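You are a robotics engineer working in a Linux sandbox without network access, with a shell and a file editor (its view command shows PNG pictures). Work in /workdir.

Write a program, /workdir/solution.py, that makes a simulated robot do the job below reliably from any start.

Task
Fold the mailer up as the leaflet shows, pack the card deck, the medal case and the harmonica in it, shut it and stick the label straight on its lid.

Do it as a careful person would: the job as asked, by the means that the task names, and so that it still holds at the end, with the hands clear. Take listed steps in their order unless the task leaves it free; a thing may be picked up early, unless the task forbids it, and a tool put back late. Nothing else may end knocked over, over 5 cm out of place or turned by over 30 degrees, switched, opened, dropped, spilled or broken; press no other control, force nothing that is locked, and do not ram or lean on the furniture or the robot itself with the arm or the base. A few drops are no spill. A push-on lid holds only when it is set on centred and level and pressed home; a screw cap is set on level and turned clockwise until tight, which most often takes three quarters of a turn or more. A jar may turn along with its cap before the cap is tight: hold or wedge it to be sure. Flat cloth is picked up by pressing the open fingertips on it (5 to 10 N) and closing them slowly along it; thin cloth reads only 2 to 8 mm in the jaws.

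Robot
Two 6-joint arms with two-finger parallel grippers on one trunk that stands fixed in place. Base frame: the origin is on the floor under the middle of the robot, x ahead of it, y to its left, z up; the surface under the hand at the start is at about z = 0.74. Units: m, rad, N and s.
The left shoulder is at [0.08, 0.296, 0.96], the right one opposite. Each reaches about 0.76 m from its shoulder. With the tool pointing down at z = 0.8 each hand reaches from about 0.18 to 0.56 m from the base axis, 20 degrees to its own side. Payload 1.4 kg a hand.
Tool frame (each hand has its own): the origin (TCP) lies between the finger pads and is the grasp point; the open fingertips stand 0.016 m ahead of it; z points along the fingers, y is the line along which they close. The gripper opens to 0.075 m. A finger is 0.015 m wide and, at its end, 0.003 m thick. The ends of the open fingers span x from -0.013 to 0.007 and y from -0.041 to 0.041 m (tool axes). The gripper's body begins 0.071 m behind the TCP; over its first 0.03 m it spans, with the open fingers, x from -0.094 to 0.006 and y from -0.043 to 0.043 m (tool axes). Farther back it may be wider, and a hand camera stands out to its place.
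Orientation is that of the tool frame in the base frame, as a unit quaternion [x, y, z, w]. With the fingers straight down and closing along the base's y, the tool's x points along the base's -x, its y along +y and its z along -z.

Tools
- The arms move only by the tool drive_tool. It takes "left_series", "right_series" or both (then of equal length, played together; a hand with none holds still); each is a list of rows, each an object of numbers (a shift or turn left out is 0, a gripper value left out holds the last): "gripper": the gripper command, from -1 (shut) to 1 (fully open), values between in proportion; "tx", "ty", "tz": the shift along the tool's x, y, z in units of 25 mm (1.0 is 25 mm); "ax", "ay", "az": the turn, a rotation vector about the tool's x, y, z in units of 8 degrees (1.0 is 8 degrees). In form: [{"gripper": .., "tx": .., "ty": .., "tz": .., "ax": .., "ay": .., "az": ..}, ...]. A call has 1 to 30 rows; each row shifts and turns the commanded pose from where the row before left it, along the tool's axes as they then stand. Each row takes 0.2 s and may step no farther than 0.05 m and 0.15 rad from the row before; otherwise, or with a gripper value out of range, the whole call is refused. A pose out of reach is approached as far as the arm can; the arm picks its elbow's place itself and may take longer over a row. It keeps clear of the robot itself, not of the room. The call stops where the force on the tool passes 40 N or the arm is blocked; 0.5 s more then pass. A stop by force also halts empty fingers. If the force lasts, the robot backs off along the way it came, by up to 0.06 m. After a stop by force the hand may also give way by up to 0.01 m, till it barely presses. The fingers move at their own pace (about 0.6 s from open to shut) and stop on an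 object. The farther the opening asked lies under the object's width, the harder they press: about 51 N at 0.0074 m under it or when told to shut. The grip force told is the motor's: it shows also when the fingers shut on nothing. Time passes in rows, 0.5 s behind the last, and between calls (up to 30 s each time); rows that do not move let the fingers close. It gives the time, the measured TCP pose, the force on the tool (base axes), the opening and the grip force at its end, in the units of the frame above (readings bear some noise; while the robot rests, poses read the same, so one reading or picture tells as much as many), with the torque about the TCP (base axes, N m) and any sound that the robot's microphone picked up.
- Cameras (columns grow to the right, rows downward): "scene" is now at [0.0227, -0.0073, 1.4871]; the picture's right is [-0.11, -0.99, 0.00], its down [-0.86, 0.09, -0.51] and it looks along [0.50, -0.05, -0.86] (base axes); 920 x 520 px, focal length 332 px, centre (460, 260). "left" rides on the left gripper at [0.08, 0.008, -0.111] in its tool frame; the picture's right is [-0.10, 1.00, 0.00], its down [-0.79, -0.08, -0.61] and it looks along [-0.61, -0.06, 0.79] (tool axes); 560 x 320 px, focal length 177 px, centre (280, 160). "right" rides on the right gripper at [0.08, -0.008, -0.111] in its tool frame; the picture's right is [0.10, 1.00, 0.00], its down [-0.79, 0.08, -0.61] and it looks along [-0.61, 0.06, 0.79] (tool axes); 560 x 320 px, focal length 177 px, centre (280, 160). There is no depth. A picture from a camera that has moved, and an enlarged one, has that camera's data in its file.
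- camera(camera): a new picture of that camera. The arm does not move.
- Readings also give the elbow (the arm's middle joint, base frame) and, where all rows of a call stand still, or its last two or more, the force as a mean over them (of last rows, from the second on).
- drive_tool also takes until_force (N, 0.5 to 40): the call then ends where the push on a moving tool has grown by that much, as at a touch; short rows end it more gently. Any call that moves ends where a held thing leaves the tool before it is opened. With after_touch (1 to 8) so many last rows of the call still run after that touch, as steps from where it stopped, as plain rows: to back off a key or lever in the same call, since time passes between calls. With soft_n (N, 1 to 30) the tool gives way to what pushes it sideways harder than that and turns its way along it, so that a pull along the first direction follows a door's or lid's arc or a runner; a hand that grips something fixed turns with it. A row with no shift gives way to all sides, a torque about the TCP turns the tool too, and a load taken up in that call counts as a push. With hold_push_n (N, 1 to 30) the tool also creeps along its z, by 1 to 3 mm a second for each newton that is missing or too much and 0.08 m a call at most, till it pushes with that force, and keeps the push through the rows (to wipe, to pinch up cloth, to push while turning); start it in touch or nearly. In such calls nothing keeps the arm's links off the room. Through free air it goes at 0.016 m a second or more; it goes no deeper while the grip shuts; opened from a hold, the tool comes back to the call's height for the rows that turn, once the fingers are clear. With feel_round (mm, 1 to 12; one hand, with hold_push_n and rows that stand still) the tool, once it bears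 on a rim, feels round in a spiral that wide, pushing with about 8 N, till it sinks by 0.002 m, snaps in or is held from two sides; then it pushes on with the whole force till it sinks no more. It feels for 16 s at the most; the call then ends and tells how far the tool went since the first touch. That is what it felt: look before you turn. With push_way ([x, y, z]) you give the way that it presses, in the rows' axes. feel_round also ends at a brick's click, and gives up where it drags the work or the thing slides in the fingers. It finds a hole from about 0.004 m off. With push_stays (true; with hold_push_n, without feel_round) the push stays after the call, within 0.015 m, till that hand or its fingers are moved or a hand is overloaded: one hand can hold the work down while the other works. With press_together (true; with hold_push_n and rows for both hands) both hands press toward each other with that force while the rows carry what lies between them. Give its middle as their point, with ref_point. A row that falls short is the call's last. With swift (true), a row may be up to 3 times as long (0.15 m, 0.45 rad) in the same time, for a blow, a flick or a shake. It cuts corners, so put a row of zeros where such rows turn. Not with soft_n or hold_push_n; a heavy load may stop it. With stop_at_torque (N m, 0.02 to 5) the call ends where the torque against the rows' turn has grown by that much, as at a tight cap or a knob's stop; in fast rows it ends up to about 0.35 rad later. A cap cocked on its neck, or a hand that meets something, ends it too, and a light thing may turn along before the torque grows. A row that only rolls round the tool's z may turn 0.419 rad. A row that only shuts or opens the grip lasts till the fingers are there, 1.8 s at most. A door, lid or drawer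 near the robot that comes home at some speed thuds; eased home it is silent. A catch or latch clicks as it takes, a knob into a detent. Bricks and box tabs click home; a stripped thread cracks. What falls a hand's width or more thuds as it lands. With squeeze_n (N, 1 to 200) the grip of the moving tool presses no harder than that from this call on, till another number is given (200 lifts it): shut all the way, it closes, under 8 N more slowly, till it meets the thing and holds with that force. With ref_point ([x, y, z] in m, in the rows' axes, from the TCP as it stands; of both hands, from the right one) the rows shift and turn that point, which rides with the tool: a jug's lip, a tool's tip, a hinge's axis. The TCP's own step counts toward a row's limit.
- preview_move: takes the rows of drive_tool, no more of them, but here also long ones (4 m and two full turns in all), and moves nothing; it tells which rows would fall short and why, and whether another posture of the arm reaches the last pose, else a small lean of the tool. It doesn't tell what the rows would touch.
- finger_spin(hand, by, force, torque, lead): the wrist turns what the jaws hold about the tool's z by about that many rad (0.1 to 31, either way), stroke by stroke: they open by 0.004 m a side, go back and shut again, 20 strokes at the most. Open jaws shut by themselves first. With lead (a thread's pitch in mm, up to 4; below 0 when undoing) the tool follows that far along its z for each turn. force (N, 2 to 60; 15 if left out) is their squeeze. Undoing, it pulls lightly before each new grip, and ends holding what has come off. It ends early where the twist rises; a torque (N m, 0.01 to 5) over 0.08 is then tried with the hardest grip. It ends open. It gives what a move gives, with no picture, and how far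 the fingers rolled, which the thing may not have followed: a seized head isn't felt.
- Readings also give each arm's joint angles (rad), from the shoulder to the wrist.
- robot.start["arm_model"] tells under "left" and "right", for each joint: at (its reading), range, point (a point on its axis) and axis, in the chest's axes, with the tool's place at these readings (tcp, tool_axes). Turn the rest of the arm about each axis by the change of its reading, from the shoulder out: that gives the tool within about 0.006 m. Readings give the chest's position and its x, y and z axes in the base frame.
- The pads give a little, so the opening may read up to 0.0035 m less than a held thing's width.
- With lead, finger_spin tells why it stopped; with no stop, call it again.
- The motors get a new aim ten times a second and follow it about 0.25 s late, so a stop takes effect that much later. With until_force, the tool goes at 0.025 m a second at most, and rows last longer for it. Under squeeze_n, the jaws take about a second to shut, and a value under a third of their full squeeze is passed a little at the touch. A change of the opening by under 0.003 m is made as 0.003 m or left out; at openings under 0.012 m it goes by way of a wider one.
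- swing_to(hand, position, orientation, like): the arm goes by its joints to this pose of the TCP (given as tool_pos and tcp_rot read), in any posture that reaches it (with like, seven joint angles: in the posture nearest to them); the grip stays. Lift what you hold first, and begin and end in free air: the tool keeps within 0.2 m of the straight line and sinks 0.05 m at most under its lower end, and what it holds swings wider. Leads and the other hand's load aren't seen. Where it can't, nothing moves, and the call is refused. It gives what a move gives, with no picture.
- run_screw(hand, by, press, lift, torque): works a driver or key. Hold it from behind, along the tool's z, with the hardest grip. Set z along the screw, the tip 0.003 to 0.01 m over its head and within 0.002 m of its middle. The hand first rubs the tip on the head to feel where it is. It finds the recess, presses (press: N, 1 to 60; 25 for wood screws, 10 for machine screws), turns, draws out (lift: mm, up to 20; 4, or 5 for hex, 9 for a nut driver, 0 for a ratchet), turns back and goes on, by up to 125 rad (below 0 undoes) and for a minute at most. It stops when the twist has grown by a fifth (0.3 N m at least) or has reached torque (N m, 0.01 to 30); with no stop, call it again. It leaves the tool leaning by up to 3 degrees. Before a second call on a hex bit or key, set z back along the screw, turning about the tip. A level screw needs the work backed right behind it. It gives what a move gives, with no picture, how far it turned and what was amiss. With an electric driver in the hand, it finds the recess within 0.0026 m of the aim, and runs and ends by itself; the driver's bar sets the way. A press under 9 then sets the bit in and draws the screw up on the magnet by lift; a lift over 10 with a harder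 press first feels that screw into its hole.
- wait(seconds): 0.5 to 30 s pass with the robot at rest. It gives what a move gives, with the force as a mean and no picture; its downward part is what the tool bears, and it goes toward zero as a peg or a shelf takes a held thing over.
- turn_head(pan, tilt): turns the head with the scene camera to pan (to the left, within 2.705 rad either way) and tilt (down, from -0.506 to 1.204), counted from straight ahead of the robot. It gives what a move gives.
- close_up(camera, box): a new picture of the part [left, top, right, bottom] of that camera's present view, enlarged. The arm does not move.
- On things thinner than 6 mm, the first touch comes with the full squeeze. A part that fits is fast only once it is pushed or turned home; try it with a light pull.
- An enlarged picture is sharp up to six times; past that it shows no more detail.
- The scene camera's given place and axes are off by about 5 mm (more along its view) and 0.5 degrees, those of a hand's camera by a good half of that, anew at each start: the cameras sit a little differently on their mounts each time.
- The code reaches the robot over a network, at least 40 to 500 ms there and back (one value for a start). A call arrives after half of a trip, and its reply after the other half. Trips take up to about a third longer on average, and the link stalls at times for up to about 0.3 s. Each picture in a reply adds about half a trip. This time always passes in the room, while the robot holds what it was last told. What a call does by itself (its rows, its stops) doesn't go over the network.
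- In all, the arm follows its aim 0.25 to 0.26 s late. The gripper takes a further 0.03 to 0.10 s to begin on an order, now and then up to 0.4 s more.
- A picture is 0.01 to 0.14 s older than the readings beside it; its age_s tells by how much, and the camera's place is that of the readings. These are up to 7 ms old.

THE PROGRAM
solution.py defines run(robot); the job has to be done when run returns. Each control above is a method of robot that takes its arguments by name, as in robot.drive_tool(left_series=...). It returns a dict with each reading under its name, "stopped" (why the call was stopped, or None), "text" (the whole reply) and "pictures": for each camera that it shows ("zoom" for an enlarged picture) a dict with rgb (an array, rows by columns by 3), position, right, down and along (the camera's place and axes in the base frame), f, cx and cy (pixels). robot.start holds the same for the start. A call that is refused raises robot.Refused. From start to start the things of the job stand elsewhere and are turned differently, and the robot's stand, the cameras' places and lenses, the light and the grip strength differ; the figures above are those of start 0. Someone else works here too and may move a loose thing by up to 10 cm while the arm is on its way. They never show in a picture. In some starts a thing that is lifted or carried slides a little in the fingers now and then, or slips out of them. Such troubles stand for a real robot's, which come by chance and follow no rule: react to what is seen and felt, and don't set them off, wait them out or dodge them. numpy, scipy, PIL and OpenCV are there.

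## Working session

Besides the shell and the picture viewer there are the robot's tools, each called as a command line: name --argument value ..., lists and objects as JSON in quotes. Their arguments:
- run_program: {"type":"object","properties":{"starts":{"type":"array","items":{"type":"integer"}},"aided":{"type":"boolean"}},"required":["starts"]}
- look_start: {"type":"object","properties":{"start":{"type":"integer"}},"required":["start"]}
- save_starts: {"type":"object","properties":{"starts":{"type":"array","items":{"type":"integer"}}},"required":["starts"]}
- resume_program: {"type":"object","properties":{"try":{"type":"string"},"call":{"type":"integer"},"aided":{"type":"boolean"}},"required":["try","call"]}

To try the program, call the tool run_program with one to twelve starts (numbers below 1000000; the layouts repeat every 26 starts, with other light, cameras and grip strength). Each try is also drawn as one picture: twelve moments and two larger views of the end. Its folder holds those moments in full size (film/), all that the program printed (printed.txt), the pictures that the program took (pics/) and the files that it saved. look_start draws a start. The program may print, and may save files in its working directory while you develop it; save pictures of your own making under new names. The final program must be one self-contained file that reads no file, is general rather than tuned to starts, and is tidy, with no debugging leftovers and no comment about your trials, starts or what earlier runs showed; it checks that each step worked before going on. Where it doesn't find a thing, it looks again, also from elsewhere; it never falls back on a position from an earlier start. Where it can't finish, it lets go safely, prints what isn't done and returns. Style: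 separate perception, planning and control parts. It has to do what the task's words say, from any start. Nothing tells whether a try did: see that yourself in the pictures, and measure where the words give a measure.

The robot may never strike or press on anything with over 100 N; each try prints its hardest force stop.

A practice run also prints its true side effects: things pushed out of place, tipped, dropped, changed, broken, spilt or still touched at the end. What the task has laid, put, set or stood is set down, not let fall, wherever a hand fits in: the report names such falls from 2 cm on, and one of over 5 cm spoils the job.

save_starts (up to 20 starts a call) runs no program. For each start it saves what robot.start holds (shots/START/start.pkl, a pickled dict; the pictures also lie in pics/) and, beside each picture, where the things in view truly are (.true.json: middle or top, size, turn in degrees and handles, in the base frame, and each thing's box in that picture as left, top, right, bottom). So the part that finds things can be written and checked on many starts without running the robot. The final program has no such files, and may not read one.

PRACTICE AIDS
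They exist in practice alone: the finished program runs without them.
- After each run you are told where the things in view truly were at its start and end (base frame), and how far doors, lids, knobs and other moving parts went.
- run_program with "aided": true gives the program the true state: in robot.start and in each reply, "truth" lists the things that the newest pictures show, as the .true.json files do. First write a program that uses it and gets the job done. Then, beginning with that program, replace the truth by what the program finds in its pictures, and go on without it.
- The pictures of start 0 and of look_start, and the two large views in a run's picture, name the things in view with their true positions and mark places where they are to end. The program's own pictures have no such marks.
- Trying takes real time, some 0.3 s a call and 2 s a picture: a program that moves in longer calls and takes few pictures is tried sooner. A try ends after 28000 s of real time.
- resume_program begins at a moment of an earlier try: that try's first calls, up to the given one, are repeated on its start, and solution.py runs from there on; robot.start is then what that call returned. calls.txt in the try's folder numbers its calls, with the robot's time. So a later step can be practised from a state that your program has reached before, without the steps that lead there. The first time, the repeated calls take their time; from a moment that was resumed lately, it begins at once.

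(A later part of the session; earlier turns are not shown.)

```bash
cd /workdir && tail -c 1400 exp/prim.py; for f in exp/walls1.py exp/walls2.py exp/side1.py exp/side2.py dev/h.py dev/mk dev/fake.py dev/lg; do echo "#### $f"; cat $f; done
```

```text
      return Waypoint(aimed(-F[:3, 1], F[:3, 0] * s) @ turned(EY, -36), place(F, [s * .132, .113, 0]), 0 * EZ, opening)
    w = grip(m.angles['back wall'], m.angles[ear], .026); end = grip(93, 92, 0); b.check(P, w, end)
    b.travel(P, w.but(-.04 * w.axes[:, 2])); b.c.move(P, w, *[w.but(opening=0)] * 3, end.but(force=m.way(0, -1, -1) * 1.5), pace=.01); b.st(P, 'upright'); b.look(half=.2, at=(0, .06, .08), need={'back wall': 95})
    b.c.wait(hold); w = grip(85, 88, 0); b.c.move(P, w, *[w.but(opening=.026)] * 3, w.but(-.05 * w.axes[:, 2], opening=.026), pace=.012); b.look('rest', half=.2, at=(0, .06, .08), need={'back wall': 85})
def plan_back_push(b, P, top=92, moment=.3):
    m = b.m; a = m.angles['back wall']; s = SIGN[P]; best = (None, -9)
    for panel, at in (('back wall', (.085, .1)), ('back wall', (.085, .12)), (P + ' back ear', (.11, .11)), (P + ' lid wing', (.11, .16))):
        T = []
        for x in np.linspace(a - 12, top, 7):
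            st = m.folded({'back wall': x}); F = st.frames()[panel]
            T.append(Touch(place(F, [s * at[0], at[1], -CARD / 2]), F[:3, 2], F[:3, 2] * moment / (at[1] - .059) * np.clip((x - a) / 8, 0, 1), st))
        path, margin = plan_pokes(b.room, P, T, keys=2); log('   check', panel, at, margin, path and np.round(inverse(m.pose)[:3, :3] @ path[0].axes[:, 2], 1))
        if margin > best[1]: best = (path, margin)
    return best[0]
#### exp/walls1.py
def run(robot):
    b = Lab(robot, CAL12); c = b.c; dry_look(b)
    A = ('back wall', 'left', 'left lid wing', (-.104, .234), (-1, 0, 0), 33, 24)
    raise_wall(b, *A, 5, [(-.04, -.02), (-.02, -.03), (0, -.04), (-.04, -.045)], 90, .36)
    overfold(b, *A[:3], A[4], [(0, 32, 30, -.104, .234, .018, 0), (80, 32, 30, -.104, .234, .018, .8), (100, 32, 25, -.1, .234, .022, 1), (130, 28, 15, -.07, .234, .08, 1.3), (168, 20, 5, -.07, .234, .085, 1.6)], [(.19, 0), (.21, 0), (.19, .03)])
    if b.m.angles['back wall'] < 75 or b.m.angles['lid'] > 12: return
    raise_wall(b, 'front wall', 'right', 'front wall', (.07, -.1315), (1, 0, 0), 26, 0, 7, [(-.08, 0), (-.06, -.02), (-.08, -.015), (-.08, -.03)], 80)
    if b.m.angles['front wall'] < 25: return
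    overfold(b, 'front wall', 'right', 'front wall', (1, 0, 0), [(0, 35, 0, .03, -.1315, .018, 0), (80, 32, 0, .03, -.1315, .016, .8), (165, 28, 0, .03, -.1315, .014, 1.6)], [(-.165, .03), (-.19, 0), (-.21, 0)])
    park(b, 'left'); park(b, 'right'); b.look('all'); b.save('walls')
#### exp/walls2.py
def run(robot):
    b = Lab(robot, CAL12); c = b.c; dry_look(b); m = b.m
    rows = [(30, 35, 0, .04, -.1315, .018, 0), (80, 32, 0, .04, -.1315, .016, .8), (140, 30, 0, .04, -.1315, .014, 1.4), (142, 30, 0, .04, -.1315, .014, 2.5)]
    path, states = shove(m, 'front wall', 'front wall', rows, m.way(1, 0, 0))
    park(b, 'right')
    hold = plan_hold(b.room, 'left', [m.point(x, y, .0015) for x in (-.02, 0) for y in (.03, .045)], states[::-7], postures(b, 'right', path), 18)
    press(b, 'left', hold.but(force=hold.force + m.way(0, -1, 0) * 2))
    raise_wall(b, 'front wall', 'right', 'front wall', (.04, -.1315), (1, 0, 0), 0, 0, 6.5, None, 85)
    overfold(b, 'front wall', 'right', 'front wall', (1, 0, 0), rows, None)
    if b.m.angles['front wall'] < 70: return
    overfold(b, 'back wall', 'left', 'left lid wing', (-1, 0, 0), [(0, 32, 30, -.104, .234, .018, 0), (80, 32, 30, -.104, .234, .018, .8), (98, 32, 25, -.1, .234, .022, 1), (122, 30, 15, -.06, .234, .116, 1.1), (140, 22, 5, -.05, .234, .116, 1.4), (142, 22, 5, -.05, .234, .116, 2.3)], [(.19, 0), (.21, 0), (.19, .03)])
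    if b.m.angles['back wall'] < 75 or b.m.angles['lid'] > 12: return
    park(b, 'left'); b.look('all'); b.save('walls')
    goal = (.40, .035, -90); grip = plan_pinch(b, 'right', [b.m, b.m.moved(*goal)]); pinch(b, 'right', grip, force=0); slide_box(b, 'right', grip, goal)
    b.c.move('right', pinch_way(b.m, 'right', *grip, force=10)); b.st('right', 'held'); b.look('turned'); b.save('turned')
    fold_ear(b, 'left front ear'); b.save('ear1'); fold_ear(b, 'left back ear'); b.save('ear2')
#### exp/side1.py
def run(robot):
    b = Lab(robot, CAL12); c = b.c; dry_look(b)
    straighten(b); b.save('straight')
    if b.m.angles['back wall'] < 80 and 'DRY' not in globals(): return
    side_roll(b, 'left'); b.save('side')
#### exp/side2.py
def run(robot):
    b = Lab(robot, CAL12); c = b.c; dry_look(b); P = 'left'; s = -1; m = b.m; see = dict(half=.13, at=(s * .11, 0, .04))
    w = c.hands[P].goal; c.move(P, w.but(.01 * EZ), w.but(.09 * EZ), pace=.012); b.look('lifted', **see); log(robot.start.keys()); log(b.robot.last['text'])
    if b.m.angles['left outer wall'] < 85: return
    m = b.m; c.settings = {'squeeze_n': 200}
    w = Waypoint(aimed(-EZ, m.way(0, -1, 0)) @ turned(EY, -25), m.point(s * .0935, 0, .077), TIP + EX * .005, 0); b.check(P, w)
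    b.travel(P, w.but(.015 * EZ)); c.move(P, w)
    for f in (8, 15, 22):
        c.move(P, w.but(force=-f * EZ)); b.st(P); b.look('down', **see)
    c.move(P, w.but(force=-8 * EZ))
    path = plan_back_push(b, 'right'); b.check('right', *path); b.travel('right', path[0]); c.move('right', *path); b.st('right'); b.look('pushed', **see)
    c.move(P, w.but(force=-22 * EZ)); b.st(P); b.look('down', **see); c.wait(20); b.look('waited', **see); c.move('right', path[0]); c.move(P, w, w.but(.04 * EZ)); b.look('off', **see); b.save('side')
#### dev/h.py


# ---------------------------------------------------------------- dev harness
import pickle, base64, time, os
np.set_printoptions(suppress=True, linewidth=200)
LOG = open('log.txt', 'w')
def log(*a):
    print(*a, file=LOG, flush=True)
def mm(v): return np.round(np.asarray(v) * 1e3, 1) if np.ndim(v) else round(float(v) * 1e3, 1)
def short(n): return ''.join(w[0] for w in n.split()).upper() if n != 'lid' else 'LID'

class Spy:
    """Wraps the robot: counts calls, collects the truth."""
    def __init__(s, robot, n0=0):
        s._r = robot; s.start = robot.start; s.Refused = robot.Refused; s.n = n0; s.T = {}; s.fresh = {}; s.last = robot.start; s.seen = set()
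        s.note(robot.start)
    def note(s, r):
        t = r.get('truth') or []
        if isinstance(t, dict): t = t.get('things', [])
        if t: s.fresh = {x['name']: x for x in t}; s.T.update(s.fresh)
        for l in r.get('text', '').split('\n'):
            if l.strip() and not l.startswith(('time', 'left_', 'right_', 'chest', 'head pan', 'left joints allow', 'right joints allow', 'taken')) and 'of its own' not in l and l[:40] not in s.seen:
                log('   TEXT', s.n, l[:300])
                if 'pic' in l: s.seen.add(l[:40])
        if r.get('stopped'): log('   STOP', s.n, r['stopped'])
    def __getattr__(s, name):
        f = getattr(s._r, name)
        def call(**k):
            r = f(**k); s.n += 1; s.note(r)
            if 'left_tool_pos' in r: s.last = r
            return r
        return call
    def known(s): return set(s.fresh) | {'mailer ' + n for n in s.fitted}
    def mailer(s, old=None):
        m = s.T['mailer']; a = dict(old.angles) if old else dict.fromkeys(CREASES, 0.0)
        for n in CREASES:
            if 'mailer ' + n in s.fresh: a[n] = s.fresh['mailer ' + n]['now']
        yaw = m['yaw']
        M = Mailer(m['centre'][0], m['centre'][1], yaw, a)
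        seen = [n for n in CREASES if 'mailer ' + n in s.fresh]; free = set()
        for n in seen:
            p = PANELS[n].parent
            while p != 'base':
                if p not in seen: free.add(p)
                p = PANELS[p].parent
        free = sorted(free); s.fitted = set(free)
        if free:
            def res(v):
                F = M.folded(dict(zip(free, v))).frames()
                return np.r_[np.concatenate([place(F[n], centroid(n)) - s.fresh['mailer ' + n]['centre'] for n in seen]), 1e-5 * (v - [a[n] for n in free])]
            M = M.folded({n: round(float(v), 1) for n, v in zip(free, least_squares(res, [a[n] + 1. for n in free]).x)})
        return M
def centroid(n):
    M = cv2.moments((PANELS[n].corners[:, :2] * 1e3).astype(np.float32)); return np.array([M['m10'], M['m01'], 0]) / M['m00'] / 1e3

def project(p, P):
    P = np.asarray(P, float) - p['position']; z = P @ np.array(p['along'])
    return np.stack([p['cx'] + p['f'] * (P @ np.array(p['right'])) / z, p['cy'] + p['f'] * (P @ np.array(p['down'])) / z], -1)

class Lab:
    def __init__(s, robot, cal=None):
        if 'arm_model' not in robot.start: robot.start['arm_model'] = ARM_MODEL
        s.robot = Spy(robot); s.c = Controller(s.robot); s.hands = s.c.hands; s.room = Room(s.hands)
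        s.scene = robot.start['pictures'].get('scene')
        for h in SIDES:
            if cal: s.hands[h].arm.errors = np.array(cal[h]); s.hands[h].adopt_reading()
        if 'STATE' in globals():
            st = pickle.loads(base64.b64decode(STATE)); s.robot.n = st['n']; s.scene = st['scene']; s.room.mailer = Mailer(*st['m']); s.robot.T = st['T']
            for h in SIDES:
                d = st[h]; d['goal'] = Waypoint(**d['goal']); vars(s.hands[h]).update(d)
        else: s.room.mailer = s.robot.mailer()
        s.blocks()
    def blocks(s):
        T = s.robot.T
        if 'label' in T and 'feeder' not in s.room.blocks:
            a = np.radians(T['label']['yaw']); s.room.blocks['feeder'] = Block(np.array([*T['label']['centre'][:2], .7775]) + .02 * np.array([-np.sin(a), np.cos(a), 0]), T['label']['yaw'], (.12, .155, .075))
        for n in ('card deck', 'medal case', 'harmonica'):
            if n in T: s.room.blocks[n] = Block(T[n]['centre'], T[n]['yaw'], T[n]['size'])
    def save(s, name):
        st = {'n': s.robot.n, 'scene': {k: v for k, v in s.scene.items() if k != 'rgb'}, 'm': (s.m.x, s.m.y, s.m.yaw, s.m.angles), 'T': s.robot.T}
        for h in SIDES:
            H = s.hands[h]; st[h] = dict(command=H.command, aim=H.aim, lead=H.lead, goal=vars(H.goal))
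        pickle.dump(st, open(f'cp_{name}.pkl', 'wb')); log('CHECKPOINT', name, s.robot.n)
    @property
    def m(s): return s.room.mailer
    def look(s, tag='', half=0.3, at=(0, .05, .03), cams=(), need=()):
        uv = project(s.scene, s.m.point(*at)); r = half * s.scene['f'] / .85
        box = [max(0, int(uv[0] - r)), max(0, int(uv[1] - r * .57)), min(920, int(uv[0] + r)), min(520, int(uv[1] + r * .57))]
        s.robot.close_up(camera='scene', box=box); s.room.mailer = s.robot.mailer(s.m); seen = s.robot.known()
        for c in cams:
            s.robot.camera(camera=c); s.room.mailer = s.robot.mailer(s.m); seen |= s.robot.known()
        for n in need:
            if 'mailer ' + n not in seen:
                uv = project(s.scene, place(s.m.folded({n: need[n]}).frames()[n], PANELS[n].corners.mean(0)))
                s.robot.close_up(camera='scene', box=[int(uv[0] - 25), int(uv[1] - 14), int(uv[0] + 25), int(uv[1] + 14)])
                s.room.mailer = s.robot.mailer(s.m.folded({n: need[n]})); seen |= s.robot.known()
        m = s.m; s.blocks()
        log('  LOOK', s.robot.n, tag, m.x, m.y, m.yaw, 'tilt', s.robot.T['mailer'].get('tilt'), {short(n) + ('' if 'mailer ' + n in seen else '?'): a for n, a in m.angles.items() if abs(a) > 1})
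    def st(s, side, tag=''):
        h = s.hands[side]; I = inverse(s.m.pose)
        log(f"{s.robot.n:3d} {tag:10s} {side[0]} at={mm(place(I, place(h.pose, h.goal.point)))} miss={mm(I[:3, :3] @ h.miss())} F={np.round(I[:3, :3] @ h.force(), 1)} Fr={np.round(-I[:3, :3] @ s.robot.last[side + '_contact_force'], 1)} w={h.opening * 1e3:.1f}")
    def travel(s, side, w, margin=0.02, skip=()):
        h = s.hands[side]; q, slack = h.arm.reach(w.pose)
        if slack < 0: log('UNREACH', side, slack, np.round(q, 2))
        opening = max(h.opening, w.opening or 0)
        path = s.room.route(side, h.aim, q, opening, margin, skip)
        if path is None:
            log('NOROUTE', side, {k: mm(v) for k, v in s.room.gaps(side, q, opening).items()}); path = [h.aim, q]
        s.c.glide(side, path, w)
    def check(s, side, *path, tag='', mailer=None):
        h = s.hands[side]; q, slack = h.arm.reach(np.array([w.pose for w in path]))
        g = s.room.gaps(side, q, path[-1].opening or 0, mailer=mailer)
        log('   check', tag, side, 'slack %.2f' % slack.min(), {k: (int(a.min() * 1e3), int(b.min() * 1e3)) for k, (a, b) in g.items() if min(a.min(), b.min()) < .03})
    def check2(s, side, path, states, tag='', skip=()):
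        h = s.hands[side]; worst = {}; slack = 9
        for k in np.unique(np.linspace(0, len(path) - 1, 10).astype(int)):
            q, sl = h.arm.reach(path[k].pose); slack = min(slack, sl)
            for n, v in s.room.gaps(side, q, path[k].opening or 0, mailer=states[k], skip=['arm', *skip]).items():
                for j in (0, 1):
                    if v[j] < worst.get((n, j), (.02,))[0]: worst[n, j] = (v[j], k)
        log('   check2', tag, side, len(path), 'slack %.2f' % slack, {n + '.' + 'fb'[j]: (int(v * 1e3), int(k)) for (n, j), (v, k) in worst.items()})
    def radial(s, side, p, lean=15, roll=0):
        out = unit((p - s.hands[side].arm.base) * [1, 1, 0]); z = leaning(out, lean)
        return aimed(z, turned(EZ, roll) @ -out)

#### dev/mk
#!/usr/bin/env python3
# usage: dev/mk exp [start] [run:checkpoint] -> solution.py, then a dry run
import sys,glob,base64,os,pickle
os.chdir('/workdir');sys.path.insert(0,'dev');import u
a=sys.argv[1:];S=a[1] if len(a)>1 else '12'
src=''.join(open(f).read() for f in sorted(glob.glob('src/*.py'))+['dev/cal12n.py','dev/h.py'])
if len(a)>2:
    r,c=a[2].split(':');f=glob.glob('runs/%03d_*/cp_%s.pkl'%(int(r),c))[0];b=open(f,'rb').read()
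    src+='\nSTATE=%r\nARM_MODEL=%r\n'%(base64.b64encode(b).decode(),u.start(abs(int(S))%26)['arm_model']);print('resume',os.path.dirname(f),'call',pickle.loads(b)['n'])
for e in a[0].split('+'): src+='\n'+open(f'exp/{e}.py').read()
open('solution.py','w').write(src);os.system('python3 dev/fake.py '+S)
#### dev/fake.py
"""Dry run of solution.py on an ideal robot (no physics)."""
import sys,os,pickle,json,numpy as np
sys.path.insert(0,'/workdir/dev');import u
from scipy.spatial.transform import Rotation as Ro
S=int(sys.argv[1])
if S<0: sys.exit()
class R:
    class Refused(Exception): pass
    def __init__(s):
        s.start=u.start(S);s.start['truth']=list(u.truth(S).values());s.r={k:v for k,v in s.start.items() if k not in('truth','pictures')};s.rows=0
    def drive_tool(s,**k):
        for h in('left','right'):
            for w in k.get(h+'_series') or []:
                A=Ro.from_quat(s.r[h+'_tcp_rot']);t=np.array([w.get(a,0) for a in('tx','ty','tz')])*.025;v=np.radians([w.get(a,0)*8 for a in('ax','ay','az')])
                assert np.linalg.norm(t)<=.05 and np.linalg.norm(v)<=.15
                s.r[h+'_tool_pos']=list(s.r[h+'_tool_pos']+A.apply(t));s.r[h+'_tcp_rot']=list((A*Ro.from_rotvec(v)).as_quat());s.rows+=1
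                if 'gripper' in w: s.r[h+'_width']=(w['gripper']+1)/2*.075
        return dict(s.r)
    def __getattr__(s,n): return lambda **k:dict(s.r,pictures=s.start['pictures'])
os.makedirs('/tmp/dry',exist_ok=True);os.chdir('/tmp/dry')
g={'DRY':True};exec(compile(open('/workdir/solution.py').read(),'/workdir/solution.py','exec'),g);r=R()
if 'STATE' in g:
    import base64;st=pickle.loads(base64.b64decode(g['STATE']))
    for h in('left','right'):
        for d in(r.r,r.start): d[h+'_tool_pos']=list(st[h]['command'][:3,3]);d[h+'_tcp_rot']=list(Ro.from_matrix(st[h]['command'][:3,:3]).as_quat())
g['run'](r)
L=[l for l in open('log.txt') if any(w in l for w in('check','UNREACH','NOROUTE','DRY'))];print(''.join(L[:60]),'rows',r.rows)
#### dev/lg
#!/bin/bash
d=$(ls -d /workdir/runs/* | tail -1); [ -n "$1" ] && d=$(ls -d /workdir/runs/$(printf %03d $1)_*); echo $d; grep -v '^   check' $d/log.txt
```

```bash
cd /workdir && ls runs/047_start12 runs/047_start12/pics | head -60; dev/lg 47 | tail -20; for r in 40 41 42 43 44 45 46; do echo == $r; dev/lg $r | grep -v TEXT | cut -c1-210 | tail -32; done | head -150
```

```text
runs/047_start12:
calls.txt
cp_side.pkl
film
film.png
log.txt
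pics
printed.txt
solution.py

runs/047_start12/pics:
246_zoom.json
246_zoom.png
249_zoom.json
249_zoom.png
253_zoom.json
253_zoom.png
255_zoom.json
255_zoom.png
257_zoom.json
257_zoom.png
261_zoom.json
261_zoom.png
263_zoom.json
263_zoom.png
266_zoom.json
266_zoom.png
269_zoom.json
269_zoom.png
right_joint angles: [0.168, 1.304, 0.0, 0.78, 1.11, 0.553, 0.012]
right_elbow: [0.331, -0.2542, 1.03]
left joints allow a turn about the tool's z of: [2.443, -1.745]
chest position: [-0.0001, -0.0, 0.96]
chest axes: [[1.0, 0.0, 0.0], [0.0, 1.0, 0.0], [0.0, 0.0, 1.0]]
head pan, tilt: [0.051, 1.073]
199            l at=[-92.4  -4.1  73. ] miss=[-1.1  4.1  4. ] F=[-0.3 -0.6 -6.2] Fr=[ 0.9  0.  -7.9] w=0.0
  LOOK 200 down 0.405 0.056 -93.0 tilt 0 {'FW': 83.3, 'BW': 83.6, 'LID': -1.7, 'LFE': 89.5, 'LBE': 89.5, 'LOW': 89.7, 'LWT': 77.6, 'LIW': 101.8, 'RBE': 2.4}
   TEXT 201 heard: click, click
201            l at=[-92.3  -4.9  71.9] miss=[-1.2  4.9  5.1] F=[ -0.4  -0.5 -13.3] Fr=[ -0.3   0.3 -15.2] w=0.0
  LOOK 202 down 0.405 0.056 -93.0 tilt 0 {'FW': 85.1, 'BW': 84.6, 'LID': -2.9, 'LFE': 89.5, 'LBE': 89.5, 'LOW': 89.7, 'LWT': 80.3, 'LIW': 99.0, 'RBE': 2.4}
203            l at=[-91.7  -8.5  69.3] miss=[-1.8  8.5  7.7] F=[ -0.7  -0.8 -19.1] Fr=[  0.1  -1.  -19.3] w=0.0
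  LOOK 204 down 0.405 0.056 -93.0 tilt 0 {'FW': 88.0, 'BW': 88.3, 'LID': -1.8, 'LFE': 90.0, 'LBE': 90.0, 'LOW': 90.3, 'LWT': 87.5, 'LIW': 92.9, 'RBE': 2.4}
207            r at=[106.5  51.3  51.5] miss=[ 3.5  6.8 -0.5] F=[ 0.9 -1.4  0.3] Fr=[-0.1  5.9 -2.8] w=0.0
  LOOK 208 pushed 0.4 0.056 -95.0 tilt 0 {'FW': 89.6, 'BW': 89.5, 'LFE': 89.6, 'LBE': 89.5, 'LOW': 89.7, 'LWT': 87.6, 'LIW': 92.7, 'RBE': 4.2}
209            l at=[-92.2  -5.8  69.4] miss=[-1.7  7.5  7.6] F=[ -0.7  -0.9 -19.1] Fr=[  0.4   0.3 -21. ] w=0.0
  LOOK 210 down 0.4 0.056 -95.0 tilt 0 {'FW': 89.7, 'BW': 89.5, 'LFE': 90.0, 'LBE': 90.0, 'LOW': 90.3, 'LWT': 89.9, 'LIW': 90.5, 'RBE': 4.0}
  LOOK 212 waited 0.4 0.056 -95.0 tilt 0 {'FW': 89.6, 'BW': 89.5, 'LFE': 90.0, 'LBE': 90.0, 'LOW': 90.3, 'LWT': 91.4, 'LIW': 88.9, 'RBE': 3.9}
  LOOK 215 off 0.401 0.056 -96.0 tilt 0 {'FW': 86.8, 'BW': 90.0, 'LFE': 89.6, 'LBE': 89.5, 'LOW': 89.6, 'LWT': 90.8, 'LIW': 88.6, 'RBE': 2.4}
CHECKPOINT side 215
== 40
/workdir/runs/040_start12
119 nom 245    l at=[-76.7  -3.5  27.6] miss=[10.3  3.5  1. ] F=[-1.8 -0.1 -1.6] Fr=[-2.  -2.7 -1.1] w=12.0
  LOOK 120  0.402 0.037 -90.0 tilt 0 {'FW': 88.1, 'BW': 82.3, 'LFE': 90.0, 'LBE': 89.3, 'LOW': 89.0, 'LWT': 78.7, 'LIW': 83.8, 'RBE?': -4.5}
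121 nom 258    l at=[-84.9  -3.9  23.5] miss=[ 9.4  3.9 -1. ] F=[-3.9  0.5 -0.4] Fr=[-2.6 -0.6 -0.8] w=4.3
  LOOK 122  0.402 0.038 -90.0 tilt 0 {'FW': 88.0, 'BW': 82.6, 'LFE': 89.5, 'LBE': 89.4, 'LOW': 89.3, 'LWT': 77.6, 'LIW': 92.8, 'RBE?': -4.5}
123 nom 271    l at=[-89.9  -3.9  24. ] miss=[ 0.8  3.9 -3.8] F=[-7.   2.1 -1.1] Fr=[-8.4 -1.8 -0.2] w=3.8
  LOOK 124  0.403 0.042 -90.0 tilt 0 {'FW': 87.7, 'BW': 82.7, 'LFE': 89.5, 'LBE': 89.4, 'LOW': 89.3, 'LWT': 76.1, 'LIW': 95.2, 'RBE?': -4.5}
125 force      l at=[-91.4  -5.5  24.4] miss=[ 6.3  4.5 -4.2] F=[-8.1  1.7 -1.2] Fr=[-9.  -1.1  0.5] w=3.8
  LOOK 126  0.403 0.045 -89.0 tilt 0 {'FW': 87.2, 'BW': 82.7, 'LFE': 89.5, 'LBE': 89.4, 'LOW': 89.4, 'LWT': 73.4, 'LIW': 99.5, 'RBE?': -4.5}
127 force      l at=[-88.2  -4.3  22.3] miss=[ 6.1  4.7 -2.1] F=[-8.1  1.3 -5. ] Fr=[-6.5  1.9 -5.7] w=4.1
  LOOK 128  0.403 0.045 -89.0 tilt 0 {'FW': 87.2, 'BW': 82.7, 'LFE': 89.5, 'LBE': 89.4, 'LOW': 89.4, 'LWT': 73.3, 'LIW': 99.7, 'RBE?': -4.5}
129 force      l at=[-86.9  -5.   15.1] miss=[4.8 5.4 5. ] F=[-7.8 -0.6 -5.4] Fr=[-6.8 -1.3 -6.7] w=4.1
  LOOK 130  0.403 0.045 -89.0 tilt 0 {'FW': 87.2, 'BW': 82.7, 'LFE': 89.5, 'LBE': 89.4, 'LOW': 89.4, 'LWT': 73.2, 'LIW': 99.8, 'RBE?': -4.5}
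130            r at=[ 66.9 -62.1  58.8] miss=[ 3.  -2.3  1.7] F=[  2.2  -0.9 -12.1] Fr=[  0.3   0.9 -14.5] w=2.4
  LOOK 132 rest 0.403 0.045 -89.0 tilt 0 {'FW': 87.1, 'BW': 82.6, 'LFE': 89.5, 'LBE': 82.2, 'LOW': 50.6, 'LWT': 46.4, 'LIW': 58.6, 'RBE?': -4.5}
CHECKPOINT side 132
== 41
/workdir/runs/041_start12
135 nom 171    l at=[-126.     6.5   42. ] miss=[ 0.2 -1.5 -0.2] F=[-0.6 -1.   0.1] Fr=[0.7 0.5 0.5] w=51.1
  LOOK 136  0.404 0.044 -90.0 tilt 0 {'FW': 87.1, 'BW': 82.1, 'LID': -2.3, 'LFE': 90.0, 'LBE': 90.0, 'LOW': 17.4, 'LWT': 65.7, 'LIW': 83.7, 'RBE?': -4.5}
137 nom 186    l at=[-117.4    3.7   47.2] miss=[ 1.  -1.8 -0.3] F=[-1.1 -1.8  2.8] Fr=[1.  0.2 0.1] w=51.1
  LOOK 138  0.404 0.044 -90.0 tilt 0 {'FW': 87.1, 'BW': 81.1, 'LFE': 91.4, 'LBE': 91.1, 'LOW': 19.4, 'LWT': 64.2, 'LIW': 82.0, 'RBE?': -4.5}
139 nom 202    l at=[-108.4    3.7   50.9] miss=[ 3.5 -1.5 -1.3] F=[ 0.7 -0.2 -0.5] Fr=[ 1.4  1.8 -0.8] w=48.2
  LOOK 140  0.404 0.044 -90.0 tilt 0 {'FW': 87.1, 'BW': 81.1, 'LFE': 95.1, 'LBE': 94.1, 'LOW': 22.0, 'LWT': 63.1, 'LIW': 80.5, 'RBE?': -4.5}
141 nom 220    l at=[-104.8    4.1   47.6] miss=[ 3.9 -1.9 -1.6] F=[ 0.7 -1.   1.1] Fr=[ 1.9  1.8 -0.6] w=45.4
  LOOK 142  0.404 0.044 -90.0 tilt 0 {'FW': 87.1, 'BW': 81.1, 'LFE': 98.5, 'LBE': 96.9, 'LOW': 22.3, 'LWT': 63.8, 'LIW': 83.2, 'RBE?': -4.5}
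143 nom 240    l at=[-102.4    4.7   31.3] miss=[ 1.5 -2.5 -1.3] F=[ 0.4 -0.1 -1.7] Fr=[ 0.1  0.5 -3.5] w=35.5
  LOOK 144  0.404 0.044 -90.0 tilt 0 {'FW': 87.1, 'BW': 81.1, 'LFE': 100.9, 'LBE': 99.5, 'LOW': 20.7, 'LWT': 70.0, 'LIW': 92.1, 'RBE?': -4.5}
145 nom 255    l at=[-98.6   5.1  20.2] miss=[-2.2 -2.9 -2.2] F=[-0.1  0.4 -2.6] Fr=[-0.4 -0.3 -1.3] w=25.4
  LOOK 146  0.404 0.044 -90.0 tilt 0 {'FW': 87.1, 'BW': 81.1, 'LFE': 98.2, 'LBE': 97.6, 'LOW': 20.4, 'LWT': 73.3, 'LIW': 98.3, 'RBE?': -4.5}
147 squeezed   l at=[-87.    3.8  19. ] miss=[-1.4 -1.3 -1. ] F=[-0.1 -0.2 -0.9] Fr=[ 0.6  0.2 -0.4] w=4.8
  LOOK 148  0.404 0.044 -90.0 tilt 0 {'FW': 87.1, 'BW': 81.1, 'LFE': 98.3, 'LBE': 98.0, 'LOW': 20.3, 'LWT': 63.5, 'LIW': 87.4, 'RBE?': -4.5}
149 loose      l at=[-86.5   3.7  18.7] miss=[-1.9 -1.2 -0.7] F=[-0.2  0.2 -1.4] Fr=[ 0.   1.5 -1.4] w=12.7
  LOOK 150  0.404 0.044 -90.0 tilt 0 {'FW': 87.1, 'BW': 81.1, 'LFE': 94.4, 'LBE': 94.2, 'LOW': 15.7, 'LWT': 63.5, 'LIW': 87.3, 'RBE?': -4.5}
  LOOK 152 rest 0.404 0.044 -90.0 tilt 0 {'FW': 87.1, 'BW': 79.5, 'LID': -1.5, 'LFE': 90.7, 'LBE': 82.2, 'LOW': 17.7, 'LWT': 46.0, 'LIW': 58.1, 'RBE?': -4.5}
CHECKPOINT side 152
== 42
/workdir/runs/042_start12
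136 nom 171    l at=[-125.8    5.7   40.9] miss=[ 0.  -0.7  0.8] F=[-0.9 -1.   0.5] Fr=[-0.   3.2 -0.3] w=51.1
  LOOK 137  0.403 0.045 -89.0 tilt 0 {'FW': 87.2, 'BW': 82.2, 'LFE': 89.5, 'LBE': 82.9, 'LOW': 59.0, 'LWT': 49.9, 'LIW': 62.5, 'RBE?': -4.5}
138 nom 186    l at=[-114.2    5.5   47.8] miss=[-1.1 -0.5 -0.9] F=[-1.7 -1.7  2.4] Fr=[ 1.8  0.5 -0.3] w=51.4
  LOOK 139  0.403 0.045 -89.0 tilt 0 {'FW': 87.2, 'BW': 83.7, 'LFE': 89.5, 'LBE': 111.9, 'LOW': 72.0, 'LWT': 49.1, 'LIW': 62.6, 'RBE?': -4.5}
140 nom 202    l at=[-105.7    5.    53.9] miss=[ 1.9  0.  -4.4] F=[ 0.3  0.9 -2.4] Fr=[ 4.3  3.7 -6.4] w=48.5
  LOOK 141  0.403 0.045 -90.0 tilt 0 {'FW': 87.1, 'BW': 91.5, 'LID': -2.0, 'LFE': 89.5, 'LBE': 139.6, 'LOW': 82.4, 'LWT': 42.4, 'LIW': 69.0, 'RBE?': -4.5}
142 nom 220    l at=[-102.4    4.6   66.6] miss=[  2.5  -1.3 -20.6] F=[  0.3   4.8 -10.5] Fr=[  5.9   6.4 -15.4] w=45.4
  LOOK 143  0.404 0.044 -90.0 tilt 0 {'FW': 87.0, 'BW': 91.6, 'LID': -2.9, 'LFE': 89.5, 'LBE': 139.8, 'LLW': -2.2, 'LOW': 85.3, 'LWT': 16.8, 'LIW': 94.8, 'RBE?': -4.5}
144 nom 240    l at=[-95.2  16.5  66.1] miss=[ -5.7 -14.2 -36.1] F=[  0.5   8.1 -19.5] Fr=[  5.8   7.2 -20.8] w=39.4
  LOOK 145  0.413 0.04 -92.0 tilt 0 {'FW': 85.9, 'BW': 91.6, 'LID': -2.6, 'LFE': 89.5, 'LBE': 139.3, 'LLW': -2.5, 'LOW': 87.2, 'LWT': 2.4, 'LIW': 108.4, 'RBE?': -4.5}
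146 nom 255    l at=[-90.7  17.5  66.3] miss=[-13.8 -27.9 -48.3] F=[  0.4   9.8 -23.2] Fr=[  6.3   6.  -24.3] w=32.4
  LOOK 147  0.423 0.034 -94.0 tilt 0 {'FW': 84.5, 'BW': 91.3, 'LID': -2.6, 'LFE': 89.5, 'LBE': 138.9, 'LLW': -2.7, 'LOW': 88.1, 'LWT': -1.8, 'LIW': 112.2, 'RBE?': -4.5}
148 squeezed   l at=[-83.6   5.   66.5] miss=[-13.4 -28.3 -48.5] F=[  1.3   9.5 -23.1] Fr=[  5.2   9.7 -24.7] w=26.4
  LOOK 149  0.423 0.034 -94.0 tilt 0 {'FW': 84.5, 'BW': 91.3, 'LID': -2.6, 'LFE': 97.3, 'LBE': 136.0, 'LLW': -2.9, 'LOW': 90.9, 'LWT': -4.6, 'LIW': 115.4, 'RBE?': -4.5}
150 loose      l at=[-84.3   5.2  66.5] miss=[-12.7 -28.5 -48.5] F=[  1.5   9.7 -23.5] Fr=[  5.6  10.2 -24.9] w=24.0
  LOOK 151  0.423 0.034 -94.0 tilt 0 {'FW': 84.5, 'BW': 91.2, 'LID': -2.4, 'LFE': 100.9, 'LBE': 129.0, 'LLW': -2.9, 'LOW': 91.2, 'LWT': -4.4, 'LIW': 117.5, 'RBE?': -4.5}
  LOOK 153 rest 0.417 0.039 -91.0 tilt 0 {'FW': 84.8, 'BW': 84.6, 'LID': -3.2, 'LFE': 88.6, 'LBE': 86.4, 'LLW': -1.4, 'LOW': 72.7, 'LWT': 25.1, 'LIW': 78.9, 'RBE?': -4.5}
CHECKPOINT side 153
== 43
/workdir/runs/043_start12
136 nom 171    l at=[-120.6    3.9   41.8] miss=[1.2 1.1 3.3] F=[-0.5 -0.9  0.8] Fr=[ 0.7 -0.8  3.6] w=53.3
  LOOK 137  0.403 0.045 -89.0 tilt 0 {'FW': 87.2, 'BW': 81.9, 'LFE': 89.5, 'LBE': 83.7, 'LOW': 63.1, 'LWT': 46.3, 'LIW': 58.5, 'RBE?': -4.5}
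138 nom 186    l at=[-108.3    4.5   45.5] miss=[2.8 0.5 3.7] F=[-0.7 -1.1  1.5] Fr=[ 1.3  0.4 -0.2] w=50.4
  LOOK 139  0.403 0.045 -89.0 tilt 0 {'FW': 87.2, 'BW': 81.1, 'LFE': 89.5, 'LBE': 87.1, 'LOW': 79.0, 'LWT': 46.4, 'LIW': 58.5, 'RBE?': -4.5}
140 nom 202    l at=[-100.3    4.    46.9] miss=[2.5 1.  2.8] F=[-0.7 -1.6  3.4] Fr=[ 1.8  0.6 -0.3] w=43.9
  LOOK 141  0.403 0.045 -89.0 tilt 0 {'FW': 87.2, 'BW': 81.0, 'LFE': 89.5, 'LBE': 89.2, 'LOW': 88.5, 'LWT': 52.0, 'LIW': 63.8, 'RBE?': -4.5}
142 nom 220    l at=[-100.3    5.5   47. ] miss=[ 2.3 -0.5 -1. ] F=[ 0.4 -0.3  0.1] Fr=[ 2.5  2.6 -1.1] w=45.1
  LOOK 143  0.403 0.045 -90.0 tilt 0 {'FW': 87.2, 'BW': 81.1, 'LFE': 89.5, 'LBE': 89.8, 'LOW': 89.6, 'LWT': 59.0, 'LIW': 74.6, 'RBE?': -4.5}
144 nom 240    l at=[-100.3    5.2   31.3] miss=[ 2.2 -1.9 -1.3] F=[ 0.4  0.2 -2.1] Fr=[ 0.3  0.3 -1.7] w=34.1
  LOOK 145  0.403 0.045 -90.0 tilt 0 {'FW': 87.2, 'BW': 81.2, 'LFE': 90.5, 'LBE': 91.5, 'LOW': 89.8, 'LWT': 67.1, 'LIW': 84.4, 'RBE?': -4.5}
146 nom 255    l at=[-98.9   5.4  19.7] miss=[ 0.9 -2.1 -1.7] F=[ 0.4  0.3 -2.6] Fr=[ 2.3  2.7 -2.9] w=25.0
  LOOK 147  0.403 0.045 -90.0 tilt 0 {'FW': 87.1, 'BW': 81.5, 'LID': 1.2, 'LFE': 90.0, 'LBE': 89.4, 'LOW': 89.2, 'LWT': 66.9, 'LIW': 98.0, 'RBE?': -4.5}
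148 squeezed   l at=[-92.9   6.2  18.8] miss=[ 7.3 -2.7 -0.8] F=[ 1.2 -0.4 -1.1] Fr=[ 2.   1.3 -2.9] w=8.6
  LOOK 149  0.403 0.045 -90.0 tilt 0 {'FW': 87.1, 'BW': 82.1, 'LFE': 89.7, 'LBE': 89.9, 'LOW': 90.1, 'LWT': 68.9, 'LIW': 111.1, 'RBE?': -4.5}
150 loose      l at=[-91.4   5.8  18.7] miss=[ 5.8 -2.3 -0.7] F=[ 1.  -0.5 -0.8] Fr=[ 2.3  0.4 -1.6] w=13.0
  LOOK 151  0.403 0.045 -90.0 tilt 0 {'FW': 87.1, 'BW': 82.4, 'LFE': 89.8, 'LBE': 89.6, 'LOW': 90.0, 'LWT': 67.1, 'LIW': 109.4, 'RBE?': -4.5}
  LOOK 153 rest 0.404 0.045 -90.0 tilt 0 {'FW': 87.1, 'BW': 83.5, 'LID': -3.4, 'LFE': 89.5, 'LBE': 83.0, 'LOW': 61.8, 'LWT': 47.1, 'LIW': 64.6, 'RBE?': -4.5}
CHECKPOINT side 153
== 44
/workdir/runs/044_start12
  LOOK 137 pre 0.403 0.045 -90.0 tilt 0 {'FW': 87.2, 'BW': 81.0, 'LID': 1.2, 'LFE': 90.3, 'LBE': 92.3, 'LOW': 90.0, 'LWT': 66.8, 'LIW': 84.2, 'RBE?': -4.5}
139            l at=[-94.    5.4  31.8] miss=[-0.8 -2.   0.2] F=[-0.1 -1.2  1.9] Fr=[ 0.3 -1.2  0.3] w=8.4
  LOOK 140 25N 0.403 0.045 -90.0 tilt 0 {'FW': 87.1, 'BW': 82.0, 'LID': 1.1, 'LFE': 89.7, 'LBE': 89.7, 'LOW': 90.1, 'LWT': 66.3, 'LIW': 113.7, 'RBE?': -4.5}
CHECKPOINT sq 140
141            l at=[-94.1   5.4  31.8] miss=[-0.8 -2.1  0.2] F=[-0.1 -1.3  2. ] Fr=[-0.2 -1.9 -0.3] w=8.4
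  LOOK 142 6N 0.403 0.045 -90.0 tilt 0 {'FW': 87.1, 'BW': 82.3, 'LFE': 89.7, 'LBE': 89.7, 'LOW': 90.1, 'LWT': 66.2, 'LIW': 113.7, 'RBE?': -4.5}
143            l at=[-93.9   4.1  30. ] miss=[-0.9 -0.8 -4. ] F=[  0.3   1.3 -15.9] Fr=[  0.1  -1.1 -17.5] w=8.4
  LOOK 144 slid 0.403 0.045 -90.0 tilt 0 {'FW': 87.1, 'BW': 82.3, 'LFE': 89.7, 'LBE': 89.7, 'LOW': 90.1, 'LWT': 66.3, 'LIW': 113.7, 'RBE?': -4.5}
  LOOK 146 FW 0.403 0.045 -90.0 tilt 0 {'FW': 91.2, 'BW': 82.3, 'LFE': 89.7, 'LBE': 89.7, 'LOW': 90.1, 'LWT': 66.3, 'LIW': 113.7, 'RBE?': -4.5}
148            l at=[-95.4  -0.3  24.3] miss=[ 0.6  3.7 -6.3] F=[  0.5   2.7 -26.6] Fr=[  1.8   4.8 -28.2] w=8.4
  LOOK 149 slid 11 0.404 0.045 -90.0 tilt 0 {'FW': 91.2, 'BW': 82.4, 'LID': 1.2, 'LFE': 89.7, 'LBE': 89.7, 'LOW': 90.1, 'LWT': 66.3, 'LIW': 113.6, 'RBE?': -4.5}
  LOOK 151 waited 0.404 0.045 -90.0 tilt 0 {'FW': 91.2, 'BW': 82.4, 'LID': 1.2, 'LFE': 89.7, 'LBE': 89.7, 'LOW': 90.1, 'LWT': 66.4, 'LIW': 113.5, 'RBE?': -4.5}
  LOOK 154 eased 0.404 0.045 -90.0 tilt 0 {'FW': 91.2, 'BW': 82.4, 'LID': 1.2, 'LFE': 89.7, 'LBE': 89.7, 'LOW': 90.1, 'LWT': 66.5, 'LIW': 113.5, 'RBE?': -4.5}
CHECKPOINT sq2 154
== 45
/workdir/runs/045_start12
  LOOK 158 free 0.404 0.045 -90.0 tilt 0 {'FW': 91.1, 'BW': 82.4, 'LID': 1.2, 'LFE': 89.7, 'LBE': 89.7, 'LOW': 90.1, 'LWT': 66.4, 'LIW': 113.5, 'RBE?': -4.5}
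161            r at=[109.3  66.3  50.5] miss=[0.6 0.  0. ] F=[ 0.  -1.7  0.6] Fr=[-0.8 -5.2  1.4] w=0.0
  LOOK 162 pushed 0.404 0.045 -90.0 tilt 0 {'FW': 91.1, 'BW': 83.3, 'LID': -1.9, 'LFE': 89.7, 'LBE': 89.7, 'LOW': 90.1, 'LWT': 66.5, 'LIW': 113.4, 'RBE': 4.6}
163            r at=[111.1  49.4  48.9] miss=[-1.3 10.5  2.1] F=[-0.2 -3.8  0.5] Fr=[-0.7 -9.1  1.7] w=0.0
  LOOK 164 pushed 0.401 0.046 -91.0 tilt 0 {'FW': 92.0, 'BW': 91.4, 'LID': -2.8, 'LFE': 89.7, 'LBE': 89.7, 'LOW': 90.1, 'LWT': 66.7, 'LIW': 113.2, 'RBE': 14.5}
165            l at=[-93.9   3.8  29.5] miss=[-0.6 -3.8 -5.2] F=[  0.4   0.1 -14.6] Fr=[  2.2   4.5 -15.2] w=8.6
  LOOK 166 down 0.4 0.045 -91.0 tilt 0 {'FW': 93.0, 'BW': 90.7, 'LID': -1.6, 'LFE': 89.7, 'LBE': 89.7, 'LOW': 90.1, 'LWT': 66.7, 'LIW': 113.3, 'RBE': 13.1}
  LOOK 168 sq 0.4 0.045 -92.0 tilt 0 {'FW': 91.3, 'BW': 91.0, 'LID': -2.2, 'LFE': 89.7, 'LBE': 89.7, 'LOW': 90.1, 'LWT': 66.7, 'LIW': 113.2, 'RBE': 13.1}
  LOOK 170 light 0.4 0.045 -92.0 tilt 0 {'FW': 91.3, 'BW': 91.0, 'LID': -2.2, 'LFE': 89.7, 'LBE': 89.7, 'LOW': 90.1, 'LWT': 66.7, 'LIW': 113.2, 'RBE': 13.1}
  LOOK 172 off 0.4 0.045 -92.0 tilt 0 {'FW': 91.0, 'BW': 90.9, 'LID': -2.0, 'LFE': 89.7, 'LBE': 89.7, 'LOW': 90.1, 'LWT': 66.7, 'LIW': 113.2, 'RBE': 2.4}
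CHECKPOINT sq3 172
  LOOK 174 open 0.401 0.048 -91.0 tilt 0 {'FW': 90.6, 'BW': 87.0, 'LID': -1.8, 'LFE': 89.5, 'LBE': 89.5, 'LOW': 89.6, 'LWT': 65.7, 'LIW': 106.2, 'RBE': 2.4}
  LOOK 176 open 0.401 0.051 -91.0 tilt 0 {'FW': 90.0, 'BW': 85.8, 'LID': -1.5, 'LFE': 89.5, 'LBE': 89.3, 'LOW': 88.5, 'LWT': 63.5, 'LIW': 94.3, 'RBE': 2.4}
CHECKPOINT sq4 176
== 46
/workdir/runs/046_start12
  LOOK 178 tilted 0.407 0.052 -93.0 tilt 0 {'FW': 88.8, 'BW': 84.9, 'LID': -1.5, 'LFE': 89.4, 'LBE': 89.4, 'LOW': 88.7, 'LWT': 64.5, 'LIW': 96.1, 'RBE': 2.4}
180            l at=[-93.5  10.1  20.5] miss=[-0.8  0.7  1.5] F=[-0.3 -1.3  1.5] Fr=[-1.  -0.8  1.3] w=8.9
  LOOK 181 20N 0.407 0.05 -92.0 tilt 0 {'FW': 87.6, 'BW': 83.8, 'LID': -1.8, 'LFE': 89.6, 'LBE': 89.6, 'LOW': 89.9, 'LWT': 71.5, 'LIW': 108.6, 'RBE': 2.4}
183            l at=[-94.7   9.3  17.6] miss=[-1.4  3.  -3.6] F=[  0.2   5.1 -18.9] Fr=[ -0.4   6.1 -20.7] w=8.9
  LOOK 184 down 0.407 0.05 -92.0 tilt 0 {'FW': 87.6, 'BW': 83.8, 'LID': -1.9, 'LFE': 89.6, 'LBE': 89.6, 'LOW': 90.0, 'LWT': 71.8, 'LIW': 108.3, 'RBE': 2.4}
185            l at=[-95.4   4.9  12.3] miss=[-0.7  7.5  1.7] F=[ -0.1   3.9 -23.5] Fr=[  1.8   4.6 -24.1] w=8.9
  LOOK 186 down 0.407 0.05 -92.0 tilt 0 {'FW': 87.6, 'BW': 83.8, 'LID': -1.9, 'LFE': 89.6, 'LBE': 89.6, 'LOW': 90.0, 'LWT': 72.8, 'LIW': 107.4, 'RBE': 2.4}
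187            l at=[-96.7   1.9   9.7] miss=[ 0.5 10.4  4.3] F=[ -0.2   3.5 -28.9] Fr=[  0.    4.4 -29.2] w=8.9
  LOOK 188 down 0.407 0.05 -92.0 tilt 0 {'FW': 87.6, 'BW': 83.8, 'LID': -1.9, 'LFE': 89.6, 'LBE': 89.6, 'LOW': 90.0, 'LWT': 74.5, 'LIW': 105.7, 'RBE': 2.4}
CHECKPOINT sq5 188
  LOOK 190 eased 0.408 0.05 -92.0 tilt 1 {'FW': 87.5, 'BW': 84.7, 'LFE': 89.6, 'LBE': 89.6, 'LOW': 90.0, 'LWT': 75.7, 'LIW': 104.5, 'RBE': 2.4}
  LOOK 192 open 0.406 0.053 -92.0 tilt 0 {'FW': 83.2, 'BW': 83.1, 'LFE': 89.5, 'LBE': 89.7, 'LOW': 89.8, 'LWT': 76.0, 'LIW': 103.2, 'RBE': 2.4}
  LOOK 194 open 0.405 0.056 -93.0 tilt 0 {'FW': 83.2, 'BW': 83.1, 'LFE': 89.5, 'LBE': 89.5, 'LOW': 89.7, 'LWT': 76.7, 'LIW': 102.6, 'RBE': 2.4}
CHECKPOINT sq4 194
```

```bash
cd /workdir && grep -l "" runs/0*/pics/*zoom*.png | head -5; ls runs/003*/pics runs/004*/pics | head -40; ls dev/*.png; cat dev/sheet.py dev/lib.py dev/u.py dev/cal12n.py
```

```text
runs/003_start1/pics/004_zoom.png
runs/003_start1/pics/005_zoom.png
runs/003_start1/pics/006_zoom.png
runs/003_start1/pics/007_zoom.png
runs/003_start1/pics/008_zoom.png
runs/003_start1/pics:
000_left.json
000_left.png
000_right.json
000_right.png
000_scene.json
000_scene.png
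003_scene.json
003_scene.png
004_zoom.json
004_zoom.png
005_zoom.json
005_zoom.png
006_zoom.json
006_zoom.png
007_zoom.json
007_zoom.png
008_zoom.json
008_zoom.png
009_zoom.json
009_zoom.png
010_zoom.json
010_zoom.png

runs/004_start1/pics:
000_left.json
000_left.png
000_right.json
000_right.png
000_scene.json
000_scene.png
029_scene.json
029_scene.png
032_zoom.json
032_zoom.png
035_zoom.json
035_zoom.png
038_zoom.json
038_zoom.png
041_zoom.json
dev/m0.png
dev/m12.png
dev/m18.png
dev/m24.png
dev/m6.png
dev/t.png
dev/t2.png
import sys,glob,cv2,numpy as np,os
def last(): return sorted(glob.glob('/workdir/runs/*'))[-1]
if __name__=='__main__':
    a=sys.argv[1:];run=last() if a[0]=='-' else glob.glob('/workdir/runs/%03d_*'%int(a[0]))[0]
    pat=a[1];cols=int(a[2]) if len(a)>2 else 3
    f=sorted(sum([glob.glob(f'{run}/pics/*{p}*.png') for p in pat.split(',')],[]));f=[x for x in f if not os.path.basename(x).startswith('000')] or f
    if len(a)>3: f=eval('f['+a[3]+']') if ':' in a[3] else [f[int(i)] for i in a[3].split(',')]
    w=(int(a[4]) if len(a)>4 else 1680)//cols;h=int(w*.568);ims=[]
    for x in f:
        im=cv2.resize(cv2.imread(x),(w,h),interpolation=cv2.INTER_AREA);im=(255*(im/255.)**.8).astype(np.uint8);cv2.putText(im,os.path.basename(x)[:-4],(4,16),0,.5,(0,255,255),1);ims.append(im)
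    while len(ims)%cols: ims.append(ims[0]*0)
    cv2.imwrite('/workdir/dev/t.png',np.vstack([np.hstack(ims[i:i+cols]) for i in range(0,len(ims),cols)]));print(run,len(f))
import glob,pickle,sys
sys.path.insert(0,'/workdir/dev')
import u
def load(*names):
    g={}
    exec(''.join(open(f).read() for f in sorted(glob.glob('/workdir/src/*.py')) if not names or f.split('/')[-1][0] in names),g)
    return g
import json,pickle,numpy as np,cv2
def loadpic(path):
    path=path.rsplit('.',1)[0] if path.endswith(('.png','.json')) else path
    d=json.load(open(path+'.json'))
    d={k:(np.array(v,float) if isinstance(v,list) else v) for k,v in d.items()}
    d['rgb']=cv2.imread(path+'.png')[:,:,::-1].copy()
    return d
def proj(p,P):
    P=np.asarray(P,float)-p['position']
    z=P@p['along']
    return np.stack([p['cx']+p['f']*(P@p['right'])/z,p['cy']+p['f']*(P@p['down'])/z],-1)
def back(p,uv,z):
    uv=np.asarray(uv,float)
    d=p['along']+((uv[...,0]-p['cx'])/p['f'])[...,None]*p['right']+((uv[...,1]-p['cy'])/p['f'])[...,None]*p['down']
    t=(z-p['position'][2])/d[...,2]
    return p['position']+t[...,None]*d
def rectify(p,c,yaw,xr,yr,res,z):
    xs=np.arange(xr[0],xr[1],res);ys=np.arange(yr[1],yr[0],-res)
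    X,Y=np.meshgrid(xs,ys);a=np.radians(yaw)
    P=np.stack([c[0]+X*np.cos(a)-Y*np.sin(a),c[1]+X*np.sin(a)+Y*np.cos(a),np.full_like(X,z)],-1)
    uv=proj(p,P).astype(np.float32)-0.5
    return cv2.remap(p['rgb'],uv[...,0],uv[...,1],cv2.INTER_CUBIC)
def truth(s):
    T={}
    for c in ['scene','left','right']:
        for t in json.load(open(f'/workdir/shots/{s}/pics/000_{c}.true.json'))['things']: T.setdefault(t['name'],t)
    return T
def start(s): return pickle.load(open(f'/workdir/shots/{s}/start.pkl','rb'))
def save(n,im): cv2.imwrite(n,im[:,:,::-1])
CAL12={'left': [-0.00502, -0.0004, 0.00063, -0.01226, -0.02272, 0.0643, 0.01258, -0.01458, 0.00045, -0.00223, 0.00259, -0.00201, -0.00571, 0.00225, 0.00225, 0.00366, -0.00453, -0.0018, 0.0, 0.00067, 0.00103, 0.00698, 0.00292, 1e-05], 'right': [-0.01413, 0.02237, -0.02175, -0.0573, -0.03018, -0.0041, -0.00303, -0.01863, 0.00125, -0.01281, -0.0009, 0.0002, -0.00416, -0.00158, 0.00254, -0.00032, 0.00088, 0.0005, 0.0, -0.00024, 0.00333, 0.0051, 0.00095, -6e-05]}
```

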